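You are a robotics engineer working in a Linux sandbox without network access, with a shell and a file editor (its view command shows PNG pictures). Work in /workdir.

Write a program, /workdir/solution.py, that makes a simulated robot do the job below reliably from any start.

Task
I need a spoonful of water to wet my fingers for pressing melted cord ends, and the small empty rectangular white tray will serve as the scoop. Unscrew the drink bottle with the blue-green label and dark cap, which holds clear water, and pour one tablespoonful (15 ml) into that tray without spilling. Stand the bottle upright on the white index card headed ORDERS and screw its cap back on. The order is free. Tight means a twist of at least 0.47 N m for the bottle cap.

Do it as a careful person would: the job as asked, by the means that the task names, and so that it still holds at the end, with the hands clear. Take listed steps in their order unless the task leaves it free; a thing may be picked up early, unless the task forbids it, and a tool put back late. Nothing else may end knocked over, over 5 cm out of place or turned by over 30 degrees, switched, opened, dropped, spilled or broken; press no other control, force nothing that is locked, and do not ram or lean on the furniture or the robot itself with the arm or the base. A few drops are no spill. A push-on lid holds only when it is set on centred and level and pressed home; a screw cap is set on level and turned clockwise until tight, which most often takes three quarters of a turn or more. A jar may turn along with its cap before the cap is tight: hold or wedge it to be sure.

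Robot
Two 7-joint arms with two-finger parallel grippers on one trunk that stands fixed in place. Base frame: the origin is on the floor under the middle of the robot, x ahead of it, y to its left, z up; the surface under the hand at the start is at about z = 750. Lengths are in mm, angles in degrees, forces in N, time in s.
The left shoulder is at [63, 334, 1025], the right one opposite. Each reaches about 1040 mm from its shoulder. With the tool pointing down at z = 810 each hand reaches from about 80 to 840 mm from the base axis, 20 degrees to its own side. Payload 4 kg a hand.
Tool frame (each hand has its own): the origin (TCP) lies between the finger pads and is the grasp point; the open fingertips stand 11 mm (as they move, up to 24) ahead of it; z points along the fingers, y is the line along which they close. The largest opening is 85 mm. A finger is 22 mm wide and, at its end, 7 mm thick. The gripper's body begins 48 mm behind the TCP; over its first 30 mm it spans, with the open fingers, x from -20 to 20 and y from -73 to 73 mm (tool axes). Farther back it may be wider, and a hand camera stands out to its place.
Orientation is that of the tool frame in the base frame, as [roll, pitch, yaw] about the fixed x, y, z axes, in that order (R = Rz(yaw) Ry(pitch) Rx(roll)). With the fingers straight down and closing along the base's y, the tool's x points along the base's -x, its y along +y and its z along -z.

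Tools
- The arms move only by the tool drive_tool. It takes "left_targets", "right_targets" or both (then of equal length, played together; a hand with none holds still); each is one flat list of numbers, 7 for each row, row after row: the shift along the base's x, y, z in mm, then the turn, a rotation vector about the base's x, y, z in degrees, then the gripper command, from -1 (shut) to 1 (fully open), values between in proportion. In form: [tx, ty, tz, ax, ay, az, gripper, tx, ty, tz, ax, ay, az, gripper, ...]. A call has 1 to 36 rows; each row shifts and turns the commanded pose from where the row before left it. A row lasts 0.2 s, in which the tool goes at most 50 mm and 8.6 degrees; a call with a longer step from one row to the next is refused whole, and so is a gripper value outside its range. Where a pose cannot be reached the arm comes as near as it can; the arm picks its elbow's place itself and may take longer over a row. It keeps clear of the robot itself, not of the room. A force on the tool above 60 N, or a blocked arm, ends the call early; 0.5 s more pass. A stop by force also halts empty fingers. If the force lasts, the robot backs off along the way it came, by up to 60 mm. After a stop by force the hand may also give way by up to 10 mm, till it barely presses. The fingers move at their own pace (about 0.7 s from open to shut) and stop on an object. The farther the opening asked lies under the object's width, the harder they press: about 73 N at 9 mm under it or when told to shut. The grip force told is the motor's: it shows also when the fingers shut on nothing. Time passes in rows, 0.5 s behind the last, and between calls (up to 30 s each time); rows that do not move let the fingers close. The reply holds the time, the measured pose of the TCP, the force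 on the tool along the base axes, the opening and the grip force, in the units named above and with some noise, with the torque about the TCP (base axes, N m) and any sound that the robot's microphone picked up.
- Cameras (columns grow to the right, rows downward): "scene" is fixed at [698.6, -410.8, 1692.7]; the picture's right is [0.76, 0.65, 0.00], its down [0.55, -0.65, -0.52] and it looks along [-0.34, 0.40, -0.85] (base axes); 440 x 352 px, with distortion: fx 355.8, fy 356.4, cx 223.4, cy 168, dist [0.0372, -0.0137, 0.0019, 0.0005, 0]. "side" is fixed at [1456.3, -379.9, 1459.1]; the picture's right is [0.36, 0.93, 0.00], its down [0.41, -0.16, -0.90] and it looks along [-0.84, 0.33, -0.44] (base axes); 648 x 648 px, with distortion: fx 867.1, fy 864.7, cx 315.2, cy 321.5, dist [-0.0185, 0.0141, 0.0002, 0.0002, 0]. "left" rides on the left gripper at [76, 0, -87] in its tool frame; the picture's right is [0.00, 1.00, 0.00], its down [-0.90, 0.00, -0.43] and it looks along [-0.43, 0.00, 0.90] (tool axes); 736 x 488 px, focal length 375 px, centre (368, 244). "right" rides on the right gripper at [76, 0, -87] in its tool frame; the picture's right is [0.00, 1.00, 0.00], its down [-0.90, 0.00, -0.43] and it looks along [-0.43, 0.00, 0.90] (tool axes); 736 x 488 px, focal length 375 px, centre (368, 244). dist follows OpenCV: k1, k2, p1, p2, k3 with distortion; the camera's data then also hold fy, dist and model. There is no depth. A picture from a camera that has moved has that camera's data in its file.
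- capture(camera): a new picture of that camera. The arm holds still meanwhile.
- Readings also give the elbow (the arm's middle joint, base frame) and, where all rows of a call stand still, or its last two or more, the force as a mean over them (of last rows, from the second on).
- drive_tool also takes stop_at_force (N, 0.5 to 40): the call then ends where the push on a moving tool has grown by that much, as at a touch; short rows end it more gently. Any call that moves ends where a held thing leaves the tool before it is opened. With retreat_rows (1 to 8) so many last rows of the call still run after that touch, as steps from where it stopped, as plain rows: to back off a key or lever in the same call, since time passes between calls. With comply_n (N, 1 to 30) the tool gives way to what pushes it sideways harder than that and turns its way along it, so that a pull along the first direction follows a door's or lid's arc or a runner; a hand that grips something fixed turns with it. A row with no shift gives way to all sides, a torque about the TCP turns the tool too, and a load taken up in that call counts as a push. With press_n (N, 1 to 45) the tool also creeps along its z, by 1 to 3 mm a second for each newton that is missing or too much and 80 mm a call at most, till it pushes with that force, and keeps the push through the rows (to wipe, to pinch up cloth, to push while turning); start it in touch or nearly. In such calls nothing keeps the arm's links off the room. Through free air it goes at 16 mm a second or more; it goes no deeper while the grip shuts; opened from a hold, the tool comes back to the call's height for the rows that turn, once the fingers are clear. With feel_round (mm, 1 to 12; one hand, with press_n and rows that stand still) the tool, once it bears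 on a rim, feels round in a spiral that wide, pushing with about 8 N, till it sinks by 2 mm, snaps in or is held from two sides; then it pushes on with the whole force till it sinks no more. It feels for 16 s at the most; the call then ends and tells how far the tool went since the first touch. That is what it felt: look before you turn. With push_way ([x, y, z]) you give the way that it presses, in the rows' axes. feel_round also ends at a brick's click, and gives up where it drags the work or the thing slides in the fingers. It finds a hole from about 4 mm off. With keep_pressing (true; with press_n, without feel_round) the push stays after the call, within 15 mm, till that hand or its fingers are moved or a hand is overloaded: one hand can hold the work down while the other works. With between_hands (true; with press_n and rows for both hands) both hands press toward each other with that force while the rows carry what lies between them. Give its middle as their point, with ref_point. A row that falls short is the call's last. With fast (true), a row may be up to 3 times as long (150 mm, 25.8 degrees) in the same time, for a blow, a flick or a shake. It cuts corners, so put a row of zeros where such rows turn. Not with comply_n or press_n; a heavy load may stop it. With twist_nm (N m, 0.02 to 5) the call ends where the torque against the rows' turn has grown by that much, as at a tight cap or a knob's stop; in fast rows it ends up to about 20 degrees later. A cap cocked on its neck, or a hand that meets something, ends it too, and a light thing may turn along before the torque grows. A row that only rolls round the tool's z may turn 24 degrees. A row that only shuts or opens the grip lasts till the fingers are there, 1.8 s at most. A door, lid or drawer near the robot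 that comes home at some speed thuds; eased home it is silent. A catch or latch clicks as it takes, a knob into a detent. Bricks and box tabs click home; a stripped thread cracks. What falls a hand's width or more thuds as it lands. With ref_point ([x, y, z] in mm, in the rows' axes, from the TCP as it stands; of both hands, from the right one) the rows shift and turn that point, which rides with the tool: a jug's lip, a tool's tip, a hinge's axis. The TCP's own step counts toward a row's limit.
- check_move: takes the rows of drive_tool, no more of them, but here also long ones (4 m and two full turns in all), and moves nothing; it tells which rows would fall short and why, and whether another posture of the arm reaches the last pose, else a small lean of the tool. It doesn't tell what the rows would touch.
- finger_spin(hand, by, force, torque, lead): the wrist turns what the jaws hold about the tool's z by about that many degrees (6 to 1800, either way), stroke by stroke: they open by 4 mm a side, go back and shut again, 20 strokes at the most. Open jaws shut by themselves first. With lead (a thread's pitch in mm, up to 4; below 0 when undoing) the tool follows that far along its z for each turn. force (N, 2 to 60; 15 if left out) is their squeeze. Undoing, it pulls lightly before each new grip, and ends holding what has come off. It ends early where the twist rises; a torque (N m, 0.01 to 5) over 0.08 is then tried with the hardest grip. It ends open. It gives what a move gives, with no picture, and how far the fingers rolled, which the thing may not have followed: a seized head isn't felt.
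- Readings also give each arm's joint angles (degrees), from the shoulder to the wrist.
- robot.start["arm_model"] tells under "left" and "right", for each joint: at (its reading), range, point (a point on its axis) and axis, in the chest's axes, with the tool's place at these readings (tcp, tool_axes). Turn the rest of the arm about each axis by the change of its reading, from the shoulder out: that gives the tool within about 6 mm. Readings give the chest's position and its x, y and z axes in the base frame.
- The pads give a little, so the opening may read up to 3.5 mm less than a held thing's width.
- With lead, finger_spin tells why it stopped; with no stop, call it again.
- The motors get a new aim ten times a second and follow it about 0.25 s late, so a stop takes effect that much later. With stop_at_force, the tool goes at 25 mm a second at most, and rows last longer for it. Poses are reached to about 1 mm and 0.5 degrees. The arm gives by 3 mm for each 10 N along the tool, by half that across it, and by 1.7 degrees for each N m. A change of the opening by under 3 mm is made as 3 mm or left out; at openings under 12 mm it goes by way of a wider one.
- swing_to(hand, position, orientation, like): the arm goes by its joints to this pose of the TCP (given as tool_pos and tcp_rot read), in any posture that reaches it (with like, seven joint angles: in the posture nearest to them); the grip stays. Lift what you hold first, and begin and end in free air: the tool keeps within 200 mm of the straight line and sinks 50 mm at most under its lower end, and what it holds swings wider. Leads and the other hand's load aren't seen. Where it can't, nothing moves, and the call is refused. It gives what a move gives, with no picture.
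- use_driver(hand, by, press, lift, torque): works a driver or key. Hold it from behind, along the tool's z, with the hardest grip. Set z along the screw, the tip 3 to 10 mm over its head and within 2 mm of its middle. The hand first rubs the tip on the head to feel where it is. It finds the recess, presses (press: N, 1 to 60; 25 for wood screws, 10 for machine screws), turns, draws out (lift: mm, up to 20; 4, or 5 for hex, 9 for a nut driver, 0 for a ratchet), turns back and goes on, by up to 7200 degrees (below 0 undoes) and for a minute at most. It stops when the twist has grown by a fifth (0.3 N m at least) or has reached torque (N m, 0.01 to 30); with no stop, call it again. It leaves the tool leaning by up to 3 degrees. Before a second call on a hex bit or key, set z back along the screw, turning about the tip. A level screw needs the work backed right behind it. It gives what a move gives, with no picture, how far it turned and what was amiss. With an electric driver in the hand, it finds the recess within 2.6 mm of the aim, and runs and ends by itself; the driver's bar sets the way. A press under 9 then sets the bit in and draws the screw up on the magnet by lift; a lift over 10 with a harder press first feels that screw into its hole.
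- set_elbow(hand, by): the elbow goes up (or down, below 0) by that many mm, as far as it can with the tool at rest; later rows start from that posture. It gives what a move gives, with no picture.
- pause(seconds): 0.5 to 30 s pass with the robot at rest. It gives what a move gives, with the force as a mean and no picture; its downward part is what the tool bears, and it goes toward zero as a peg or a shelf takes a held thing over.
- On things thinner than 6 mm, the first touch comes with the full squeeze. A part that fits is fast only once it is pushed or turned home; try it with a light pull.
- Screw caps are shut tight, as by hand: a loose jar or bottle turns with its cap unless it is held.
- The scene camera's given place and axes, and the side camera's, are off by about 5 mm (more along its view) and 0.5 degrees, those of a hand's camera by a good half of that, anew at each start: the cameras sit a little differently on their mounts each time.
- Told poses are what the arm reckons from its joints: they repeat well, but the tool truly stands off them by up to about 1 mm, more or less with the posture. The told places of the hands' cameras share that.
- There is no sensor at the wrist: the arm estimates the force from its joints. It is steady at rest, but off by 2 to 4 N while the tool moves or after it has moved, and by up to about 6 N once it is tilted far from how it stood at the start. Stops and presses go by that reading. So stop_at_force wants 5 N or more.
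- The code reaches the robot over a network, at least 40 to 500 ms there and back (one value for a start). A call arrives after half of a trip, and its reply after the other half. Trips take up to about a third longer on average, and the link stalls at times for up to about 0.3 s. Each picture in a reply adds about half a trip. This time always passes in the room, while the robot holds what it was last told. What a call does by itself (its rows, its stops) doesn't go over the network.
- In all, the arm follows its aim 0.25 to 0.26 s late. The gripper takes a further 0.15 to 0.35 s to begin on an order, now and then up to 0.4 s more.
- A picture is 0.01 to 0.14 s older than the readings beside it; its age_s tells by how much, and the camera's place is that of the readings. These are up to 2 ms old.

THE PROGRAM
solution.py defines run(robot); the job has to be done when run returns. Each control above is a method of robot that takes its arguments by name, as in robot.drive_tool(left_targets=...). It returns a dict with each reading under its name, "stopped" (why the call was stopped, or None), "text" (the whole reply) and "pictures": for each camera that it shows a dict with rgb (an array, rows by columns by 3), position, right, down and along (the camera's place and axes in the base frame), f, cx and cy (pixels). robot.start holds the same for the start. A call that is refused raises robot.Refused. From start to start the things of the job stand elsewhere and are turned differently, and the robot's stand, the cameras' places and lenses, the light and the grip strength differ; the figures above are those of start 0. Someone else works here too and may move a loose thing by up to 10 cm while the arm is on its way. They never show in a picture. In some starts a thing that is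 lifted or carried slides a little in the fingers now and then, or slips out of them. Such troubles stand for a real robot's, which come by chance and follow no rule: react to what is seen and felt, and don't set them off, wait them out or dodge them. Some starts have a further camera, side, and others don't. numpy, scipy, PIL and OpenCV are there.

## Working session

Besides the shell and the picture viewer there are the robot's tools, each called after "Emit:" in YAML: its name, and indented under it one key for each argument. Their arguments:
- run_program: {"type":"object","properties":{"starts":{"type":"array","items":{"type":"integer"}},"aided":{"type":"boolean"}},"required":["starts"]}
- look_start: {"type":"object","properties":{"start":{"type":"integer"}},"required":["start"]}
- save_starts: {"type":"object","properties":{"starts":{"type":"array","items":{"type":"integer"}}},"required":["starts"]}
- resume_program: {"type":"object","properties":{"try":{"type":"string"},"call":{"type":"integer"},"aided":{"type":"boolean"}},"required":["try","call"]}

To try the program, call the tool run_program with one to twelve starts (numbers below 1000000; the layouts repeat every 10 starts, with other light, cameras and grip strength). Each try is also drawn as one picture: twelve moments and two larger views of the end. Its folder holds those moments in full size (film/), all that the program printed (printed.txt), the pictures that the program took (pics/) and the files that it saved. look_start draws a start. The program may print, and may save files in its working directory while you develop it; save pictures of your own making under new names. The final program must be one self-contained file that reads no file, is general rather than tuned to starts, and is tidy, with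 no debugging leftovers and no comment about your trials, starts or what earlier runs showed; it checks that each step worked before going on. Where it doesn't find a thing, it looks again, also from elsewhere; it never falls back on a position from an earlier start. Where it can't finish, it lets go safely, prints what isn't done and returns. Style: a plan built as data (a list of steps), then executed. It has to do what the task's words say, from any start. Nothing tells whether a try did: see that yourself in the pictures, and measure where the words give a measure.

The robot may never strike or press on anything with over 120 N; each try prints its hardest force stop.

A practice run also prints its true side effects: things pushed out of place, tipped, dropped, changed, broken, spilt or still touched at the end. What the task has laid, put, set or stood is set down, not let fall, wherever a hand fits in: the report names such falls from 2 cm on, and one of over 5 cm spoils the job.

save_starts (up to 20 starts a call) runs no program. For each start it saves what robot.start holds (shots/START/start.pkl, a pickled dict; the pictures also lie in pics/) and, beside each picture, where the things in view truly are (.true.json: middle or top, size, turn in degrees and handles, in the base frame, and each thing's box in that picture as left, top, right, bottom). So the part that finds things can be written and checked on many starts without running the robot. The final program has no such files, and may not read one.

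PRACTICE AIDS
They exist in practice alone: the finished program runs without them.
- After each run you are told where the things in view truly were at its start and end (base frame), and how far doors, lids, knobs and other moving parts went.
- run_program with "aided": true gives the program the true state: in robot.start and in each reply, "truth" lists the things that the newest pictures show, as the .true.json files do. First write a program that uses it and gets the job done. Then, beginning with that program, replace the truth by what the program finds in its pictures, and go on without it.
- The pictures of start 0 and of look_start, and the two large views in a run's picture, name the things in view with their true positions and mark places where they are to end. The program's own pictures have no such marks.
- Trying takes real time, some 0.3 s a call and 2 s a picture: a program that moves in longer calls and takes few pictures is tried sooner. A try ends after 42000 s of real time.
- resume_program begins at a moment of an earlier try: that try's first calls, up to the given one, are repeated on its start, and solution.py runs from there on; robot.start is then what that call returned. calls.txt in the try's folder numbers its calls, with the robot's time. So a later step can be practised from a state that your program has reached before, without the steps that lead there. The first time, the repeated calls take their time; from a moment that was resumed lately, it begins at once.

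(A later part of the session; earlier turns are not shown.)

```bash
cd /workdir && cat src/30_arm.py src/40_hands.py
```

```text
# ---------------------------------------------------------------- arms and their paths

GRIP_HEIGHT, GRIP_PITCH, STAND_OFF, SWING_RISE = 80.0, 8.0, 160.0, 240.0
CARRY_HEIGHT, POUR_HEIGHT = 30.0, 24.0

# Balls round the hand and wrist, in tool axes: x, y, z, radius.
HAND_BALLS = np.array([[0, 44, 2, 13], [0, -44, 2, 13], [0, 56, -45, 18], [0, -56, -45, 18],
                       [0, 45, -85, 24], [0, -45, -85, 24], [0, 0, -100, 45], [-42, 0, -118, 24],
                       [78, 0, -92, 26], [62, 28, -165, 24], [62, -28, -165, 24],
                       [0, 0, -165, 48], [0, 0, -235, 46], [0, 0, -310, 58]], float)


class ArmModel:
    """The kinematics of one arm, from the description given at the start."""

    def __init__(self, told, chest):
        self.rest = np.array(told["at"])
        self.axis = np.array(told["axis"]) / np.linalg.norm(told["axis"], axis=1)[:, None]
        self.point = np.array(told["point"]) + chest
        self.low, self.high = np.array(told["range"]).T
        self.tcp = np.array(told["tcp"]) + chest
        self.tool = Rotation.from_matrix(np.array(told["tool_axes"]).T).as_matrix()

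    def facing(self, place):
        return azimuth_of(place[:2] - self.point[0, :2])

    def stretch(self, place):
        return np.linalg.norm(place[:2] - self.point[0, :2])

    def forward(self, joints):
        axes, shift, points, directions = np.eye(3), np.zeros(3), [], []
        for axis, point, change in zip(self.axis, self.point, joints - self.rest):
            points.append(axes @ point + shift)
            directions.append(axes @ axis)
            axes = axes @ turn(axis * change)
            shift = points[-1] - axes @ point
        return axes @ self.tcp + shift, axes @ self.tool, np.array(points), np.array(directions)

    def solve(self, pose, joints, rounds=40):
        """Joint angles near the given ones that reach pose, or None."""
        joints = np.array(joints, float)
        for _ in range(rounds):
            position, axes, points, directions = self.forward(joints)
            miss = np.append((pose[0] - position) / 300, cv2.Rodrigues(pose[1] @ axes.T)[0])
            slopes = np.vstack([np.cross(directions, position - points).T / 300, directions.T])
            inverse = slopes.T @ np.linalg.inv(slopes @ slopes.T + 1e-4 * np.eye(6))
            away = -0.25 * ((2 * joints - self.low - self.high) / (self.high - self.low)) ** 7
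            change = inverse @ miss + away - inverse @ (slopes @ away)
            change /= max(1.0, abs(change).max() / 0.4)
            joints = np.clip(joints + np.degrees(change), self.low, self.high)
            if abs(change).max() < 0.01 and np.linalg.norm(miss) < 0.01:
                break
        return joints if np.linalg.norm(miss) < 0.01 else None

    def ease(self, joints):
        """How much room a posture leaves: degrees to the nearest stop, less for a low elbow."""
        elbow = self.forward(joints)[2][3]
        return min(np.min(joints - self.low), np.min(self.high - joints), (elbow[2] - TABLE - 200) / 4)

    def posture(self, pose):
        """The easiest elbow-up joint angles for pose, or None."""
        wrist = pose[0] - 310 * pose[1][:, 2] - self.point[1]
        facing = azimuth_of(wrist) * self.axis[0, 2]
        wrists = ((0, 70),) if pose[1][2, 2] < -0.7 else ((80, -50), (0, -50), (-80, -50))
        found = [self.solve(pose, [facing, 40, 0, 100, twist, bend, roll])
                 for twist, bend in wrists for roll in (0, -100, 100)]
        return max((q for q in found if q is not None and q[1] > -60), key=self.ease, default=None)

    def track(self, poses, joints):
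        """The least ease along a path, or -1 where it cannot be followed."""
        least = self.ease(joints)
        for pose in poses:
            joints = self.solve(pose, joints, 12)
            if joints is None:
                return -1.0
            least = min(least, self.ease(joints))
        return least


def hand_balls(pose):
    return np.column_stack([pose[0] + HAND_BALLS[:, :3] @ pose[1].T, HAND_BALLS[:, 3]])


def room_between(balls, others):
    gaps = np.linalg.norm(balls[:, None, :3] - others[:, :3], axis=-1) - balls[:, None, 3] - others[:, 3]
    return gaps.min()


def room_from_clutter(balls, clutter):
    """The least gap from balls to the table or to the clutter, taken as posts 95 mm high."""
    above = balls[:, 2] - TABLE
    across = np.linalg.norm(balls[:, None, :2] - clutter, axis=-1).min(axis=1, initial=1e3)
    return min(np.min(above - balls[:, 3]) + 20, np.min(np.hypot(across, np.maximum(above - 95, 0)) - balls[:, 3]))


def side_grip(bottle, azimuth, back=0.0, raised=0.0):
    return at_height(bottle, GRIP_HEIGHT + raised) - heading(azimuth) * back, tool_axes(azimuth, GRIP_PITCH)


def from_above(place, height, azimuth):
    return at_height(place, height), tool_axes(azimuth, 90)


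def looking_at(place, level, height, azimuth, slant=10.0):
    """A pose whose camera, at height, sees what is at that level clear of the fingers, slanting along azimuth."""
    axes = tool_axes(azimuth, 80 - slant)
    camera = at_height(place, height) - np.tan(np.radians(slant)) * (height - level) * heading(azimuth)
    return camera - axes @ CAMERA_IN_TOOL, axes


def smooth(count):
    return (1 - np.cos(np.linspace(0, np.pi, count + 1)[1:])) / 2


def blend(start, end, shares):
    spin = turn_between(start[1], end[1])
    return [(start[0] + (end[0] - start[0]) * s, turn(spin * s) @ start[1]) for s in shares]


def plan_grip(arm, bottle, clutter):
    """The azimuth from which the left hand takes the bottle, and its posture high above the stand-off."""
    options = []
    for azimuth in range(-110, -10, 10):
        poses = [side_grip(bottle, azimuth, back) for back in (STAND_OFF, STAND_OFF / 2, 0)]
        low = arm.posture(poses[0])
        joints = None if low is None else arm.solve(side_grip(bottle, azimuth, STAND_OFF, SWING_RISE), low)
        if joints is not None:
            room = min(room_from_clutter(hand_balls(pose), clutter) for pose in poses)
            score = min(arm.track(poses, joints), 22) + 2 * min(room, 25) - 0.1 * abs(azimuth + 75)
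            options.append((score, azimuth, joints))
    if not options:
        raise Failed("the bottle is out of the left hand's reach")
    return max(options, key=lambda option: option[0])[1:]


class Pour:
    """The poses of the hand that carries the bottle from where it stands and tips it over the tray.
    The mouth points along toward; the bottle is turned by spin about its own axis on the way."""

    def __init__(self, grip, foot, tray, toward, spin):
        self.grip, self.foot, self.toward, self.spin = grip, foot, toward, spin
        self.target = at_height(tray, 0) - 10 * heading(toward)

    def bottle(self, tilt, share=1.0):
        """The bottle's foot and turn at a tilt, with that share of the way to the tray behind it."""
        way, rad = heading(self.toward), np.radians(tilt)
        lean = turn(np.cross(UP, way) * tilt)
        low = CARRY_HEIGHT + (POUR_HEIGHT - CARRY_HEIGHT) * share
        foot = self.target - lean @ (BOTTLE_HEIGHT * UP + MOUTH_RADIUS * way)
        middle = (1 - share) * self.foot + share * (foot + GRIP_HEIGHT * lean[:, 2])
        foot = middle - GRIP_HEIGHT * lean[:, 2]
        foot[2] = TABLE + low + BOTTLE_RADIUS * np.sin(rad) - 150 * min(np.cos(rad), 0)
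        return foot, lean @ turn(UP * self.spin * share)

    def pose(self, tilt, share=1.0):
        foot, lean = self.bottle(tilt, share)
        return foot + lean @ (self.grip[0] - self.foot), lean @ self.grip[1]

    def approach(self, tilt, count):
        return [self.pose(tilt * s, min(1.0, s * 1.15)) for s in smooth(count)]

    def balls(self, tilt, share=1.0):
        foot, lean = self.bottle(tilt, share)
        body = [[*(foot + lean[:, 2] * h), r] for h, r in ((25, 40), (75, 38), (130, 38), (165, 30), (190, 22))]
        return np.vstack([hand_balls(self.pose(tilt, share)), body])


def watch_poses(tray, toward):
    """Poses from which the right hand's camera looks down into the tray from before the bottle's mouth."""
    for swerve in (0, -20, 20):
        for side in (90, -90):
            azimuth = toward + swerve + side
            camera = at_height(tray, 225) + 120 * heading(toward + swerve) + 50 * heading(azimuth)
            axes = tool_axes(azimuth, 90)
            yield camera - axes @ CAMERA_IN_TOOL, axes


def plan_pours(arms, joints, grip, foot, tray, clutter):
    """Ways to pour, the best first, each with the right hand's pose for watching."""
    options = []
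    for toward in range(-180, 1, 15):
        watches = [(pose, arms["right"].posture(pose)) for pose in watch_poses(tray, toward)
                   if abs(azimuth_of(pose[1][:, 0])) < 135]
        watches = [(pose, q) for pose, q in watches if q is not None]
        for aside in (-45, -30, 0, 30, 45):
            spin = (toward + aside - azimuth_of(grip[1][:, 2]) + 180) % 360 - 180
            if abs(spin) > 80 or not watches:
                continue
            pour = Pour(grip, foot, tray, toward, spin)
            swept = np.vstack([pour.balls(92 * s, min(1.0, 1.15 * s)) for s in np.linspace(0, 1, 6)])
            room = room_from_clutter(swept, clutter)
            ease = arms["left"].track(pour.approach(93, 7), joints)
            for k, (watch, q) in enumerate(watches):
                apart = room_between(hand_balls(watch), swept)
                score = (min(ease, 30) + 2 * min(room, 30) + 0.5 * min(apart, 70) + 0.5 * min(arms["right"].ease(q), 30)
                         - 0.08 * abs(spin) - 0.1 * abs(abs(aside) - 35) - 0.5 * k)
                if ease > 3 and apart > 25:
                    options.append((score, pour, watch))
    options.sort(key=lambda option: -option[0])
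    return [option[1:] for option in options]


# ---------------------------------------------------------------- driving the robot

HANDS = ("left", "right")
OPEN = 85.0
MOST_ROWS = 36


class Hands:
    """The robot's controls, in terms of poses: (position, axes) of a tool."""

    def __init__(self, robot):
        self.robot = robot
        self.state = robot.start
        chest = np.array(robot.start["chest position"])
        self.arms = {hand: ArmModel(robot.start["arm_model"][hand], chest) for hand in HANDS}
        self.aim = {hand: self.pose(hand) for hand in HANDS}
        self.opening = {hand: OPEN for hand in HANDS}
        self.camera_error = {hand: np.zeros(6) for hand in HANDS}

    def call(self, name, **arguments):
        try:
            reply = getattr(self.robot, name)(**arguments)
        except self.robot.Refused as refusal:
            raise Failed(f"{name} was refused: {refusal}") from refusal
        if "left_tool_pos" in reply:
            self.state = reply
        return reply

    def read(self, hand, name):
        return np.array(self.state[f"{hand}_{name}"], float)

    def pose(self, hand):
        return self.read(hand, "tool_pos"), Rotation.from_euler("xyz", self.read(hand, "tcp_rot"), True).as_matrix()

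    def look(self, hand):
        return View(self.call("capture", camera=hand)["pictures"][hand], self.camera_error[hand])

    def rows(self, hand, poses):
        rows, last = [], self.aim[hand]
        for pose in poses:
            rows += [*(pose[0] - last[0]), *turn_between(last[1], pose[1]), 2 * self.opening[hand] / OPEN - 1]
            last = pose
        return [float(value) for value in rows]

    def follow(self, hand, poses, **options):
        """Go through the poses, one in each row. Returns why the hand stopped early, or None."""
        for first in range(0, len(poses), MOST_ROWS):
            part = poses[first:first + MOST_ROWS]
            stopped = self.call("drive_tool", **{f"{hand}_targets": self.rows(hand, part)}, **options)["stopped"]
            here = self.pose(hand)
            astray = np.linalg.norm(here[0] - part[-1][0]) > 12 or np.linalg.norm(turn_between(here[1], part[-1][1])) > 5
            self.aim[hand] = here if stopped or astray or "press_n" in options else part[-1]
            if stopped or astray:
                return stopped or "it fell short"
        return None

    def can_follow(self, hand, poses):
        return "short" not in self.call("check_move", **{f"{hand}_targets": self.rows(hand, poses)})["text"]

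    def line(self, hand, pose, speed):
        """Rows to pose at a peak speed in mm a row."""
        start = self.aim[hand]
        effort = max(np.linalg.norm(pose[0] - start[0]) / speed,
                     np.linalg.norm(turn_between(start[1], pose[1])) / min(8, speed / 4))
        return blend(start, pose, smooth(int(1.6 * effort) + 1)) + [pose]

    def go(self, hand, pose, speed=45.0, opening=None):
        if opening is not None:
            self.opening[hand] = opening
        stopped = self.follow(hand, self.line(hand, pose, speed))
        if stopped:
            raise Failed(f"the {hand} hand did not get to {np.round(pose[0])}: {stopped}")

    def shift(self, hand, by, speed=45.0):
        self.go(hand, (self.aim[hand][0] + by, self.aim[hand][1]), speed)

    def trim(self, hand, pose):
        """Take out what is left between the hand and pose."""
        for _ in range(3):
            here, aim = self.pose(hand), self.aim[hand]
            miss, twist = pose[0] - here[0], turn_between(here[1], pose[1])
            if np.linalg.norm(miss) < 0.6 and np.linalg.norm(twist) < 0.35:
                return
            self.follow(hand, blend(aim, (aim[0] + 0.8 * miss, turn(0.8 * twist) @ aim[1]), [0.5, 1, 1]))

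    def lower(self, hand, by, force=6.0):
        """Sink by at most so much; tells whether something was met."""
        position, axes = self.aim[hand]
        steps = np.linspace(0, by, int(by / 1.5) + 2)[1:]
        return bool(self.follow(hand, [(position - UP * s, axes) for s in steps], stop_at_force=force))

    def grip(self, hand, opening):
        self.opening[hand] = opening
        self.follow(hand, [self.aim[hand]] * 4)

    def swing(self, hand, pose, joints=None):
        joints = self.arms[hand].posture(pose) if joints is None else joints
        if joints is None:
            raise Failed(f"{np.round(pose[0])} is out of the {hand} arm's reach")
        stopped = self.call("swing_to", hand=hand, position=pose[0].tolist(), like=joints.tolist(),
                            orientation=Rotation.from_matrix(pose[1]).as_euler("xyz", True).tolist())["stopped"]
        self.aim[hand] = self.pose(hand)
        if stopped:
            raise Failed(f"the {hand} arm did not get to {np.round(pose[0])}: {stopped}")
        self.go(hand, pose)

    def travel(self, hand, pose):
        """Go to a pose high over the table: straight where the joints allow it, else by a swing."""
        arm, path = self.arms[hand], self.line(hand, pose, 45.0)
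        if arm.track(path[::3] + [pose], self.read(hand, "joint angles")) < 10 or self.follow(hand, path):
            self.swing(hand, pose)

    def spin(self, hand, **arguments):
        reply = self.call("finger_spin", hand=hand, **arguments)
        self.aim[hand] = self.pose(hand)
        return reply["stopped"] or ""
```

```bash
cd /workdir && cat src/50_job.py; cat dev/cal.py dev/logger.py dev/level.py dev/load.py dev/pud.py dev/calls.py dev/build.sh dev/sub.py; ls -la runs/00[6-9]*/ | grep -v '^total' | grep -v '^d' | head -120
```

```text
# ---------------------------------------------------------------- the job

HOLD_OPENINGS, HOLD_FORCES = (61.5, 60.2, 59.0, 58.0, 57.0), (21.0, 30.0, 38.0)
CAP_GRIP_HEIGHT, CAP_CLEAR_OPENING, CAP_CARRY_OPENING = 211.0, 62.0, 35.0
THREAD_LEAD, TIGHT_TORQUE = 3.0, 0.75
TRAVEL_HEIGHT, FULL_STRETCH = 300.0, 645.0
PARKED = {"left": from_above((420, 430), 380, 0), "right": from_above((420, -400), 380, 0)}

SPOONFUL = 15.0
FIRST_TILT, LAST_TILT, TILT_STEP, BACK_OFF = 84.0, 100.0, 0.9, 2.5


class Job:
    """The steps of the job, and what is known of the things on the table."""

    def __init__(self, robot):
        self.hands = Hands(robot)
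        self.bottle = self.tray = self.card = self.clutter = None
        self.azimuth = self.grip = self.pour = None
        self.tilt, self.hold = 0.0, 0

    # -- looking

    def survey(self):
        hands = self.hands
        views = [(hand, View(hands.state["pictures"][hand])) for hand in HANDS]
        for hand, y in (("left", 270), ("right", -130)):
            hands.swing(hand, from_above((480, y), 400, 0))
            views.append((hand, hands.look(hand)))
        for hand, y, side in (("left", 270, 1), ("right", -130, -1)):
            for pose in (from_above((400, y), 330, -88 * side), from_above((470, y - 40 * side), 420, 88 * side)):
                hands.travel(hand, pose)
                views.append((hand, hands.look(hand)))
        hands.camera_error = mounting_errors(views)
        views = [view for _, view in views]
        self.bottle, self.tray, self.card = (self.agreed(name, find, views[2:]) for name, find in
                                             (("bottle", find_bottle), ("tray", find_tray), ("card", find_card)))
        self.clutter = find_clutter(views, [(BOTTLE_BODY, self.bottle), (TRAY_BODY, self.tray), (CARD_SHAPE, self.card)])

    def agreed(self, name, find, views):
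        """The place on which the views agree best; where none shows the thing, the hands search the table."""
        found = [place for place in map(find, views) if place is not None]
        if found:
            return min(found, key=lambda place: sum(np.linalg.norm(place[:2] - other[:2]) for other in found))
        for hand, other, spot in (("left", "right", (430, 280)), ("right", "left", (430, -150)), ("right", "left", (480, 50))):
            self.park(other)
            try:
                return self.locate(hand, name, find, np.array(spot))
            except Failed:
                continue
        raise Failed(f"the {name} is nowhere to be seen")

    def locate(self, hand, name, find, last, level=0.0):
        """Look for a thing from above where it last was, then at a slant from several sides."""
        hands, arm = self.hands, self.hands.arms[hand]
        lean = 1 if arm.stretch(last) > 430 else -1
        self.rise(hand)
        for height, swerve, slant in ((410, 0, 10 * lean), (450, 0, 25 * lean), (450, 65, 28), (450, -65, 28), (500, 0, 10)):
            try:
                hands.travel(hand, looking_at(last, level, height, arm.facing(last) + swerve, slant))
            except Failed:
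                continue
            place = find(hands.look(hand))
            if place is not None:
                return place
        raise Failed(f"the {name} is no longer to be seen")

    def locate_card(self):
        def find(view):
            return find_card(view.covered_by(placed(BOTTLE_BODY, self.bottle)))

        self.card = self.locate("left", "card", find, self.card)

    def locate_bottle(self, hand):
        self.bottle = self.locate(hand, "bottle", lambda view: find_bottle(view, self.bottle), self.bottle, CAP_TOP)

    def bottle_is_still_there(self, hand):
        place = find_bottle(self.hands.look(hand), self.bottle)
        if place is None or np.linalg.norm(place - self.bottle) > 8:
            return False
        self.bottle = place
        return True

    def rise(self, hand):
        position, axes = self.hands.aim[hand]
        if position[2] < TABLE + TRAVEL_HEIGHT - 15:
            self.hands.go(hand, (at_height(position, TRAVEL_HEIGHT), axes), 30)

    def park(self, hand):
        self.rise(hand)
        self.hands.travel(hand, PARKED[hand])

    # -- holding the bottle

    def take_bottle(self):
        hands = self.hands
        self.park("left")
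        for _ in range(4):
            self.locate_bottle("right")
            self.azimuth, joints = plan_grip(hands.arms["left"], self.bottle, self.clutter)
            hands.swing("left", side_grip(self.bottle, self.azimuth, STAND_OFF, SWING_RISE), joints)
            if self.close_in() and self.squeeze() and self.bottle_is_still_there("right"):
                return
            self.back_out()
        raise Failed("the left hand got no hold of the bottle")

    def close_in(self):
        for back, speed in ((STAND_OFF, 30), (100, 25), (55, 25), (0, 12)):
            if not self.bottle_is_still_there("right"):
                return False
            self.hands.go("left", side_grip(self.bottle, self.azimuth, back), speed)
            if back <= 55:
                self.hands.trim("left", side_grip(self.bottle, self.azimuth, back))
        return self.bottle_is_still_there("right")

    def squeeze(self, force=HOLD_FORCES[0]):
        """Close the left hand no farther than that force needs, since the bottle is thin."""
        hands = self.hands
        for self.hold in range(self.hold, len(HOLD_OPENINGS)):
            hands.grip("left", 68)
            hands.grip("left", HOLD_OPENINGS[self.hold])
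            if hands.read("left", "gripper_force") > force:
                break
        self.grip = hands.pose("left")
        return self.holds_bottle()

    def holds_bottle(self):
        return self.hands.read("left", "gripper_force") > 8 and self.hands.read("left", "width") > self.hands.opening["left"] + 1

    def back_out(self):
        hands = self.hands
        hands.grip("left", OPEN)
        position, axes = hands.aim["left"]
        behind = (at_height(self.bottle, 0) - position) @ heading(self.azimuth)
        hands.shift("left", -heading(self.azimuth) * max(STAND_OFF - behind, 0), 20)
        hands.go("left", (at_height(hands.aim["left"][0], GRIP_HEIGHT + SWING_RISE), axes))
        self.grip = None

    def set_down(self, grip):
        """Lower the held bottle onto the table, let it settle upright and hold it again."""
        hands = self.hands
        hands.go("left", (grip[0] + 14 * UP, grip[1]), 10)
        hands.lower("left", 28)
        hands.grip("left", OPEN)
        hands.go("left", grip, 10)
        if not self.squeeze():
            raise Failed("the bottle is no longer in the left hand")

    def bring_within_reach(self):
        """Move the bottle, if need be, to a free spot where either hand can reach its cap from above."""
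        hands = self.hands
        if all(arm.stretch(self.bottle) < FULL_STRETCH for arm in hands.arms.values()):
            return
        spots = [spot for spot in table_grid((380, -120), (560, 130), 10).reshape(-1, 3)[:, :2]
                 if all(arm.stretch(spot) < FULL_STRETCH - 25 for arm in hands.arms.values())]
        self.tray = self.locate("right", "tray", find_tray, self.tray)
        things = np.vstack([placed(TRAY_RIM, self.tray)[:, :2], self.tray[:2], self.clutter])
        spot = min(spots, key=lambda spot: np.linalg.norm(spot - self.bottle)
                   - 10 * min(np.linalg.norm(things - spot, axis=1).min(), BOTTLE_RADIUS + 35))
        grip = self.grip[0] + np.append(spot - self.bottle, 0), self.grip[1]
        hands.shift("left", CARRY_HEIGHT * UP, 10)
        hands.go("left", (grip[0] + CARRY_HEIGHT * UP, grip[1]), 20)
        self.set_down(grip)
        self.bottle = spot
        self.locate_bottle("right")

    # -- the cap

    def reach_for_cap(self, hand):
        """Put the open fingers round the cap; tells whether the bottle stayed where it was."""
        hands = self.hands
        facing = hands.arms[hand].facing(self.bottle)
        hands.go(hand, from_above(self.bottle, CAP_TOP + 42, facing), 30, CAP_CLEAR_OPENING)
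        if not self.bottle_is_still_there(hand):
            return False
        hands.go(hand, from_above(self.bottle, CAP_GRIP_HEIGHT, facing), 10)
        hands.trim(hand, from_above(self.bottle, CAP_GRIP_HEIGHT, facing))
        return True

    def holds_cap(self, hand):
        return abs(self.hands.read(hand, "width") - 2 * CAP_RADIUS) < 4 and self.hands.read(hand, "gripper_force") > 8

    def unscrew(self):
        hands = self.hands
        for force in HOLD_FORCES:
            if hands.read("left", "gripper_force") < force - 4:
                self.squeeze(force)
            if self.reach_for_cap("right"):
                outcome = hands.spin("right", by=-720, force=30, torque=2.0, lead=-THREAD_LEAD)
                if "come off" in outcome and self.holds_cap("right"):
                    hands.opening["right"] = 0.0
                    return hands.shift("right", 30 * UP, 8)
                hands.grip("right", CAP_CLEAR_OPENING)
            self.locate_bottle("right")
        raise Failed("the cap did not come off")

    def set_cap_on(self):
        """Set the cap level on the neck and feel for its seat; tells whether it went down over the neck."""
        hands = self.hands
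        facing = hands.arms["right"].facing(self.bottle)
        grip = self.azimuth, hands.read("left", "width")
        self.bottle = self.locate("right", "bottle's neck", lambda view: find_neck(view, self.bottle, *grip),
                                  self.bottle, CAP_TOP)
        held = cap_in_hand(hands.look("right"), hands.pose("right"))
        if held is None or not self.holds_cap("right"):
            raise Failed("the cap is no longer in the right hand")
        top, lean = held
        lean *= abs(lean) > 3
        foot = top + turn([0, lean, 0])[:, 2] * (CAP_TOP - CAP_FOOT)
        axes = tool_axes(facing, 90) @ turn([0, -lean, 0])
        over = at_height(self.bottle, BOTTLE_HEIGHT + 6) - axes @ foot, axes
        hands.go("right", (over[0] + 15 * UP, axes), 25)
        hands.go("right", over, 8)
        hands.trim("right", over)
        hands.follow("right", [hands.aim["right"]] * 3, press_n=10, feel_round=5, push_way=[0, 0, -1])
        position, axes = hands.pose("right")
        foot = position + axes @ foot
        if foot[2] > TABLE + BOTTLE_HEIGHT - 4.5:
            return False
        self.bottle = foot[:2]
        return True

    def screw_on(self):
        hands = self.hands
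        if not any(self.set_cap_on() for _ in range(3)):
            raise Failed("the cap would not go over the neck")
        hands.grip("right", CAP_CLEAR_OPENING)
        for force in HOLD_FORCES:
            if hands.read("left", "gripper_force") < force - 4:
                self.squeeze(force)
            self.locate_bottle("right")
            if self.reach_for_cap("right"):
                outcome = hands.spin("right", by=900, force=30, torque=TIGHT_TORQUE, lead=THREAD_LEAD)
                hands.grip("right", CAP_CLEAR_OPENING)
                if "rose to the torque" in outcome:
                    return
        raise Failed("the cap did not get tight")

    # -- pouring

    def watch_tray(self):
        """Choose a way to pour and put the right hand's camera over the tray."""
        hands = self.hands
        for _ in range(3):
            self.tray = self.locate("right", "tray", find_tray, self.tray)
            ways = plan_pours(hands.arms, hands.read("left", "joint angles"), self.grip,
                              at_height(self.bottle, 0), self.tray, self.clutter)
            for pour, watch in ways[:6]:
                try:
                    self.rise("right")
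                    hands.travel("right", (at_height(watch[0], TRAVEL_HEIGHT), watch[1]))
                    hands.go("right", watch, 35)
                except Failed:
                    continue
                if check_tray(hands.look("right"), self.tray) is None:
                    break
                if hands.can_follow("left", [pour.pose(0, 0)] + pour.approach(95, 12)):
                    return pour
        raise Failed("no way was found to tip the bottle over the tray")

    def sip(self, peak):
        """Tip the bottle to peak for a moment, and back far enough to stop the flow."""
        start, rest = self.tilt, peak - BACK_OFF
        tilts = [*(start + (peak - start) * smooth(4)), peak, peak, *(peak - BACK_OFF * smooth(4)), rest, rest]
        stopped = self.hands.follow("left", [self.pour.pose(tilt) for tilt in tilts])
        self.tilt = rest
        if stopped or not self.holds_bottle():
            raise Failed(f"the bottle did not follow the left hand ({stopped})")

    def pour_spoonful(self):
        hands = self.hands
        for _ in range(3):
            self.pour = self.watch_tray()
            hands.go("left", self.pour.pose(0, 0), 10)
            self.tilt = FIRST_TILT - BACK_OFF
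            if hands.follow("left", self.pour.approach(self.tilt, 35) + [self.pour.pose(self.tilt)]):
                raise Failed("the left hand did not get to the tray")
            view = hands.look("right")
            tray = check_tray(view, self.tray)
            if tray is not None:
                return self.dose(tray, view)
            self.stand_bottle()
        raise Failed("the tray did not stay in its place")

    def dose(self, tray, view):
        puddle, peak, poured = Puddle(tray, view), FIRST_TILT, 0.0
        while peak < LAST_TILT:
            self.sip(peak)
            view = self.hands.look("right")
            before, poured = poured, puddle.millilitres(view)
            if poured > SPOONFUL - 0.8:
                return
            if poured < 0.1:
                puddle = Puddle(tray, view)
                peak += TILT_STEP
            else:
                wanted = min(SPOONFUL - poured, 3.0)
                peak += np.clip(0.2 * (wanted - 0.55 * (poured - before)), -0.3, 0.6)
        raise Failed(f"only about {poured:.0f} ml came out")

    def stand_bottle(self):
        if self.pour is not None:
            pour, self.pour = self.pour, None
            self.hands.follow("left", pour.approach(self.tilt, 30)[::-1] + [pour.pose(0, 0)])
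            self.set_down(self.grip)

    # -- the card

    def carry_to_card(self):
        hands = self.hands
        self.park("right")
        self.back_out()
        self.locate_card()
        for _ in range(4):
            self.locate_bottle("left")
            if self.reach_for_cap("left"):
                hands.grip("left", CAP_CARRY_OPENING)
                self.carry()
                hands.grip("left", CAP_CLEAR_OPENING)
                self.locate_bottle("left")
                self.locate_card()
                if np.linalg.norm(self.bottle - self.card[:2]) < 10:
                    return
        raise Failed("the bottle does not stand on the card")

    def carry(self):
        hands = self.hands
        way = np.linspace(self.bottle, self.card[:2], 40)
        lift = 38 if np.linalg.norm(way - self.tray[:2], axis=1).min() < 125 else 18
< truncated lines 330-351 >
...e hands", Job.clear_hands, Job.carry_to_card),
]


def run(robot):
    job, done = Job(robot), {None}
    for name, step, needed in PLAN:
        try:
            if needed not in done:
                raise Failed("an earlier step failed")
            step(job)
            done.add(step)
        except Failed as reason:
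            print(f"Not done: {name}: {reason}")

def _dump(self):
    H=self.hands; mark('final')
    t=self.locate('right','tray',find_tray,self.tray); opts=[]
    for k in range(4):
        az=t[2]+90*k; d=(60 if k%2==0 else 42.5)-1
        for flip in (90,-90):
            P=(at_height(t,30)-d*heading(az),tool_axes(az+flip,90)); q=H.arms['right'].posture(P)
            if q is None: continue
            path=[(P[0]+UP*(25+110*s)+60*s*heading(az)*0,turn(np.cross(UP,heading(az))*105*s)@P[1]) for s in smooth(24)]
            opts.append((H.arms['right'].track(path[::3],q)-0.1*abs(q[6]),P,path,q))
    _,P,path,q=max(opts,key=lambda o:o[0])
    H.opening['right']=30; H.swing('right',(P[0]+UP*200,P[1]),q); H.go('right',P,20); H.grip('right',0); H.shift('right',UP*25,8)
    print('dump',H.follow('right',path+[path[-1]]*12)); mark('dumped'); H.look('right')
PLAN.append(('dump',_dump,Job.unscrew))
_dose=Job.dose
def _dose2(self,tray,view):
    global SPOONFUL
    rng=np.random.default_rng(int(abs(self.hands.robot.start['left_tool_pos'][0])*10))
    SPOONFUL=float(rng.choice([12,14,15,15])); print('GOAL',SPOONFUL,'toward',self.pour.toward,'spin %.0f'%self.pour.spin); print('sips')
    _dose(self,tray,view)
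Job.dose=_dose2
_sip=Job.sip
def _sip2(self,peak):
    _sip(self,peak); mark('sip %.2f'%peak); _OUT[-1]+=' %.1f:'%peak
Job.sip=_sip2
_ml=Puddle.millilitres
def _ml2(self,view):
    a=_ml(self,view); _OUT[-1]+='%.1f'%a; return a
Puddle.millilitres=_ml2
_screw=Job.screw_on
def _proof(self):
    H=self.hands
    def yaw():
        r=H.call('capture',camera='right'); T=[t for t in r.get('truth',[]) if t['name'] in('bottle cap','sports drink bottle') and t['centre'][0]<700]
        return [(t['yaw'],t['tilt']) for t in T]
    self.rise('right'); self.locate_bottle('right'); self.reach_for_cap('right'); H.grip('right',0); a=yaw(); m0=H.read('right','moment')[2]
    out=[]
    for k in range(5):
        P=H.aim['right']; H.follow('right',[(P[0],turn(-UP*1.0*s)@P[1]) for s in (0.5,1,1,1,1)]); m=H.read('right','moment')[2]-m0; out.append((round(m,2),yaw()))
        if abs(m)>0.6: break
    print('proof',a,out); H.grip('right',62)
PLAN.insert(7,('proof',_proof,Job.screw_on))
_close=Job.close_in
def _close2(self):
    go=self.hands.go
    def go2(hand,pose,*a,**k):
        go(hand,pose,*a,**k)
        if np.linalg.norm(pose[0][:2]-self.bottle)>80: mark('level0'); self.hands.look('left'); mark('close')
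    self.hands.go=go2
    try: return _close(self)
    finally: self.hands.go=go
Job.close_in=_close2
_back=Job.back_out
def _back2(self):
    H=self.hands; H.grip('left',OPEN)
    for b in (100,160): H.go('left',side_grip(self.bottle,self.azimuth,b),20); mark('level1'); H.look('left')
    mark('card')
    _back(self)
Job.back_out=_back2

import pickle as _pk, builtins as _bi, traceback as _tb
_LOG=[]; _TAG=['']; _OUT=[]
def mark(t): _TAG[0]=t
def print(*a):
    _OUT.append(' '.join(str(x) for x in a))
class _Proxy:
    def __init__(s,r): s._r=r; s.start=r.start; s.Refused=r.Refused; s.n=0; s.last=r.start; s.calls=[]
    def __getattr__(s,name):
        f=getattr(s._r,name)
        def g(**k):
            s.n+=1
            out=f(**k)
            if 'left_tool_pos' in out: s.last=out
            s.calls.append((s.n,name,k,{a:b for a,b in out.items() if a!='pictures'}))
            if name=='capture':
                c=k['camera']; p=dict(out['pictures'][c]); p.update(tag=_TAG[0],n=s.n,cam=c,read={a:b for a,b in s.last.items() if a not in('pictures','text','arm_model')}); _LOG.append(p)
            return out
        return g
_run=run
def run(robot):
    p=_Proxy(robot)
    for c in ('left','right'):
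        if c in robot.start['pictures']:
            q=dict(robot.start['pictures'][c]); q.update(tag='start',n=0,cam=c,read={a:b for a,b in robot.start.items() if a not in('pictures','text')}); _LOG.append(q)
    try: _run(p)
    except Exception: print(_tb.format_exc()[-900:]); _bi.print('EXC',_tb.format_exc()[-200:])
    finally:
        _pk.dump(_LOG,open('log.pkl','wb')); _pk.dump(p.calls,open('calls.pkl','wb')); open('out.txt','w').write('\n'.join(_OUT)+'\n')
def _tagged(name,f):
    def g(self,*a,**k):
        mark(name); r=f(self,*a,**k); H=self.hands
        if name in _TRACE: print('%s t=%.0f -> %s | bottle %s L %.1f/%.0f R %.1f/%.0f'%(name,H.state['t'],r if isinstance(r,(bool,np.bool_)) else '',None if self.bottle is None else np.round(self.bottle,1),H.read('left','width'),H.read('left','gripper_force'),H.read('right','width'),H.read('right','gripper_force')))
        return r
    return g
_TRACE=['close_in','squeeze','set_cap_on','reach_for_cap','watch_tray','carry']
for _n in _TRACE: setattr(Job,_n,_tagged(_n,getattr(Job,_n)))
_TRACE+=[s.__name__ for _,s,_ in PLAN]
_W={s:_tagged(s.__name__,s) for _,s,_ in PLAN}; _W[None]=None
PLAN[:]=[(n,_W[s],_W[d]) for n,s,d in PLAN]
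_spin=Hands.spin
def _spin2(self,hand,**k):
    r=_spin(self,hand,**k); t=self.state['text']; print('spin',k['by'],r,'|',' '.join(t[t.find('fingers rolled'):].split()[2:5]),'z',self.pose(hand)[0][2]-TABLE); return r
Hands.spin=_spin2
def level(v,b,r=34.0):
    az=azimuth_of(at_height(b,0)-v.origin)
    arc=np.array([r*heading(az+a) for a in np.arange(-45,46,2.0)])
    hs=np.arange(30,50,0.1)
    prof=v.sample(v.project(at_height(b,0)+arc[None]+hs[:,None,None]*UP))
    q=(blueness(prof)-0.5*prof[...,0]).mean(1)
    st=ndimage.gaussian_filter1d(q,9,order=1); k=np.argmin(st)
    return round(hs[k],1),round(-st[k]*100,2)
def levels(L):
    out={}
    for tag in ('level0','level1'):
        S=[p for p in L if p['tag']==tag and p['cam']=='left' and abs(p['pose']['left'][1][2,2])<0.3 and p['pose']['left'][0][2]<TABLE+100]
        out[tag]=[]
        for p in S:
            b=np.array(p['T']['sports drink bottle']['centre'][:2]); d=np.linalg.norm(p['pose']['left'][0][:2]-b)
            if d>40: out[tag].append((int(round(d,-1)),level(p['v'],b)[0]))
        out[tag].sort()
    return out
import pickle,glob,sys,numpy as np
sys.path.insert(0,'/workdir/dev')
from mont import mont
for f in sorted(glob.glob('/workdir/src/[1-4]*.py')): exec(compile(open(f).read(),f,'exec'))
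import os
def load(run):
    d=glob.glob('/workdir/runs/%s'%run)[0]
    L=pickle.load(open(d+'/log.pkl','rb'))
    f=d+'/err.pkl'
    if os.path.exists(f): E=pickle.load(open(f,'rb'))
    else:
        E=mounting_errors([(p['cam'],View(p)) for p in L[:8]]); pickle.dump(E,open(f,'wb'))
    for p in L:
        p['v']=View(p,E[p['cam']])
        p['pose']={h:(np.array(p['read'][h+'_tool_pos']),Rotation.from_euler('xyz',p['read'][h+'_tcp_rot'],True).as_matrix()) for h in HANDS}
    try:
        C={n:o for n,_,_,o in pickle.load(open(d+'/calls.pkl','rb'))}
        for p in L:
            T={}
            for t in C.get(p['n'],p['read']).get('truth',[]):
                if 'centre' in t and t['centre'][0]<800: T.setdefault(t['name'],t)
            p['T']=T
    except Exception as e: print(e)
    return L
def draw(v,pts,im,s=1,col=(0,0,255),org=(0,0)):
    for q in v.project(pts): cv2.circle(im,tuple(np.round(((q-org+0.5)*s-0.5)*8).astype(int)),6,col,-1,cv2.LINE_AA,3)
exec(open('/workdir/dev/load.py').read())
def series(run):
    L=load(run)
    S=[p for p in L if p['cam']=='right' and p['tag'].startswith('sip')]
    rest=[p['pose']['left'][1] for p in S]
    same=[np.linalg.norm(turn_between(r,rest[-1]))<0.4 for r in rest]
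    k=len(S)-1
    while k>0 and same[k-1]: k-=1
    S=S[k:]
    t=S[0]['T']['bead tray']; t=check_tray(S[0]['v'],np.array([*t['centre'][:2],t['yaw']],float))
    return L,S,t
import pickle,sys,glob,numpy as np
d=glob.glob('/workdir/runs/%s'%sys.argv[1])[0]
C=pickle.load(open(d+'/calls.pkl','rb')); a,b=int(sys.argv[2]),int(sys.argv[3])
for n,name,k,o in C:
    if not a<=n<=b: continue
    h='left' if 'left_targets' in k or k.get('hand')=='left' or k.get('camera')=='left' else 'right'
    s='%d %s %s'%(n,name[:7],h[0])
    if h+'_targets' in k:
        r=np.reshape(k[h+'_targets'],(-1,7)); s+=' rows %d sum %s'%(len(r),r[:,:6].sum(0).round().astype(int))
    if h+'_tool_pos' in o: s+=' t%.0f %s %s w%.1f/%.0f F%s'%(o['t'],np.round(o[h+'_tool_pos'],1),np.round(o[h+'_tcp_rot']).astype(int),o[h+'_width'],o[h+'_gripper_force'],np.round(o[h+'_wrist_force']).astype(int))
    if len(sys.argv)>4 and h+'_joint angles' in o: s+=' q%s'%np.round(o[h+'_joint angles']).astype(int)
    if o.get('stopped'): s+=' STOP '+o['stopped']
    extra=[l for l in o['text'].split('\n') if not l.startswith(('t:','left','right','chest','stopped','truth'))and l.strip()]
    if name!='capture' and extra: s+=' | '+' / '.join(extra)[:260]
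    print(s)
#!/bin/bash
cd /workdir; cat src/[1-5]*.py "$@" > solution.py; python3 -c "import runpy; runpy.run_path('solution.py')"
def sub(path,pairs):
    s=open(path).read()
    for a,b in pairs:
        if isinstance(a,tuple):
            i=s.index(a[0]); j=s.index(a[1],i) if a[1] else len(s); s=s[:i]+b+s[j:]
        else:
            assert a in s,a; s=s.replace(a,b)
    open(path,'w').write(s)
runs/006_start21/:
-rw-r--r--  1 agent agent     153 Jan  1  1970 calls.txt
-rw-r--r--  1 agent agent     293 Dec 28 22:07 err.pkl
-rw-r--r--  1 agent agent 1003764 Jan  1  1970 film.png
-rw-r--r--  1 agent agent 8635307 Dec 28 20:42 log.pkl
-rw-r--r--  1 agent agent       0 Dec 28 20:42 printed.txt
-rw-r--r--  1 agent agent    3413 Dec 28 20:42 solution.py

runs/006_start22/:
-rw-r--r--  1 agent agent     153 Jan  1  1970 calls.txt
-rw-r--r--  1 agent agent     293 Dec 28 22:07 err.pkl
-rw-r--r--  1 agent agent  999859 Jan  1  1970 film.png
-rw-r--r--  1 agent agent 8638381 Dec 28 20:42 log.pkl
-rw-r--r--  1 agent agent       0 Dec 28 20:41 printed.txt
-rw-r--r--  1 agent agent    3413 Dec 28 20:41 solution.py

runs/006_start23/:
-rw-r--r--  1 agent agent     154 Jan  1  1970 calls.txt
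-rw-r--r--  1 agent agent     293 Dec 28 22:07 err.pkl
-rw-r--r--  1 agent agent  951631 Jan  1  1970 film.png
-rw-r--r--  1 agent agent 8637850 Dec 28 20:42 log.pkl
-rw-r--r--  1 agent agent       0 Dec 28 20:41 printed.txt
-rw-r--r--  1 agent agent    3413 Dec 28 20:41 solution.py

runs/006_start24/:
-rw-r--r--  1 agent agent     156 Jan  1  1970 calls.txt
-rw-r--r--  1 agent agent     293 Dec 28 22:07 err.pkl
-rw-r--r--  1 agent agent 1015623 Jan  1  1970 film.png
-rw-r--r--  1 agent agent 8636086 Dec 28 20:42 log.pkl
-rw-r--r--  1 agent agent       0 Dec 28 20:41 printed.txt
-rw-r--r--  1 agent agent    3413 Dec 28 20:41 solution.py

runs/006_start26/:
-rw-r--r--  1 agent agent     102 Jan  1  1970 calls.txt
-rw-r--r--  1 agent agent     293 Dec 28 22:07 err.pkl
-rw-r--r--  1 agent agent  996208 Jan  1  1970 film.png
-rw-r--r--  1 agent agent 6478147 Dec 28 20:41 log.pkl
-rw-r--r--  1 agent agent     893 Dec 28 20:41 printed.txt
-rw-r--r--  1 agent agent    3413 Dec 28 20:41 solution.py

runs/006_start27/:
-rw-r--r--  1 agent agent     102 Jan  1  1970 calls.txt
-rw-r--r--  1 agent agent     293 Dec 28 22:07 err.pkl
-rw-r--r--  1 agent agent  976899 Jan  1  1970 film.png
-rw-r--r--  1 agent agent 6476143 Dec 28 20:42 log.pkl
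-rw-r--r--  1 agent agent     893 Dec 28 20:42 printed.txt
-rw-r--r--  1 agent agent    3413 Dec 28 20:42 solution.py

runs/007_start31/:
-rw-r--r--  1 agent agent   439514 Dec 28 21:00 calls.pkl
-rw-r--r--  1 agent agent     2205 Jan  1  1970 calls.txt
-rw-r--r--  1 agent agent      293 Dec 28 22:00 err.pkl
-rw-r--r--  1 agent agent  1275088 Jan  1  1970 film.png
-rw-r--r--  1 agent agent 38905313 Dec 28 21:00 log.pkl
-rw-r--r--  1 agent agent     1148 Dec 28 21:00 out.txt
-rw-r--r--  1 agent agent        0 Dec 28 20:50 printed.txt
-rw-r--r--  1 agent agent    39686 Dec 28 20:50 solution.py

runs/007_start36/:
-rw-r--r--  1 agent agent   75444 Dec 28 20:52 calls.pkl
-rw-r--r--  1 agent agent     383 Jan  1  1970 calls.txt
-rw-r--r--  1 agent agent     293 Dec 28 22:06 err.pkl
-rw-r--r--  1 agent agent 1172497 Jan  1  1970 film.png
-rw-r--r--  1 agent agent 9728450 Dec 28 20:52 log.pkl
-rw-r--r--  1 agent agent    1060 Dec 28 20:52 out.txt
-rw-r--r--  1 agent agent     205 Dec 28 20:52 printed.txt
-rw-r--r--  1 agent agent   39686 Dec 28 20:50 solution.py

runs/007_start38/:
-rw-r--r--  1 agent agent   367948 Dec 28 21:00 calls.pkl
-rw-r--r--  1 agent agent     1797 Jan  1  1970 calls.txt
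-rw-r--r--  1 agent agent      293 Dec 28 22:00 err.pkl
-rw-r--r--  1 agent agent  1441937 Jan  1  1970 film.png
-rw-r--r--  1 agent agent 34583671 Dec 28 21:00 log.pkl
-rw-r--r--  1 agent agent     1430 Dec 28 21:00 out.txt
-rw-r--r--  1 agent agent      205 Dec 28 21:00 printed.txt
-rw-r--r--  1 agent agent    39686 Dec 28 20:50 solution.py

runs/008_start40/:
-rw-r--r--  1 agent agent   281722 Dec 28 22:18 calls.pkl
-rw-r--r--  1 agent agent     1273 Jan  1  1970 calls.txt
-rw-r--r--  1 agent agent      293 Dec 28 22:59 err.pkl
-rw-r--r--  1 agent agent  1372178 Jan  1  1970 film.png
-rw-r--r--  1 agent agent 21617188 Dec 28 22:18 log.pkl
-rw-r--r--  1 agent agent      926 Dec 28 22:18 out.txt
-rw-r--r--  1 agent agent        0 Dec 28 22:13 printed.txt
-rw-r--r--  1 agent agent    56270 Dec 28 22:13 solution.py

runs/008_start41/:
-rw-r--r--  1 agent agent   285743 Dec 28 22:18 calls.pkl
-rw-r--r--  1 agent agent     1316 Jan  1  1970 calls.txt
-rw-r--r--  1 agent agent      293 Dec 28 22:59 err.pkl
-rw-r--r--  1 agent agent  1418603 Jan  1  1970 film.png
-rw-r--r--  1 agent agent 21615230 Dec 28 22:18 log.pkl
-rw-r--r--  1 agent agent      926 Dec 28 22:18 out.txt
-rw-r--r--  1 agent agent        0 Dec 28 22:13 printed.txt
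-rw-r--r--  1 agent agent    56270 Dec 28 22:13 solution.py

runs/008_start43/:
-rw-r--r--  1 agent agent   303522 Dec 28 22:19 calls.pkl
-rw-r--r--  1 agent agent     1321 Jan  1  1970 calls.txt
-rw-r--r--  1 agent agent      293 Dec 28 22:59 err.pkl
-rw-r--r--  1 agent agent  1359277 Jan  1  1970 film.png
-rw-r--r--  1 agent agent 21622893 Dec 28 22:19 log.pkl
-rw-r--r--  1 agent agent      929 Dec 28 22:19 out.txt
-rw-r--r--  1 agent agent        0 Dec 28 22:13 printed.txt
-rw-r--r--  1 agent agent    56270 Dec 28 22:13 solution.py

runs/008_start45/:
-rw-r--r--  1 agent agent   289918 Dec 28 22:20 calls.pkl
-rw-r--r--  1 agent agent     1257 Jan  1  1970 calls.txt
-rw-r--r--  1 agent agent      293 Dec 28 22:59 err.pkl
-rw-r--r--  1 agent agent  1337992 Jan  1  1970 film.png
-rw-r--r--  1 agent agent 21622633 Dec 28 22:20 log.pkl
-rw-r--r--  1 agent agent      930 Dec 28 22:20 out.txt
-rw-r--r--  1 agent agent        0 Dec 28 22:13 printed.txt
-rw-r--r--  1 agent agent    56270 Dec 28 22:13 solution.py

runs/008_start46/:
-rw-r--r--  1 agent agent  741500 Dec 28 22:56 calls.pkl
```

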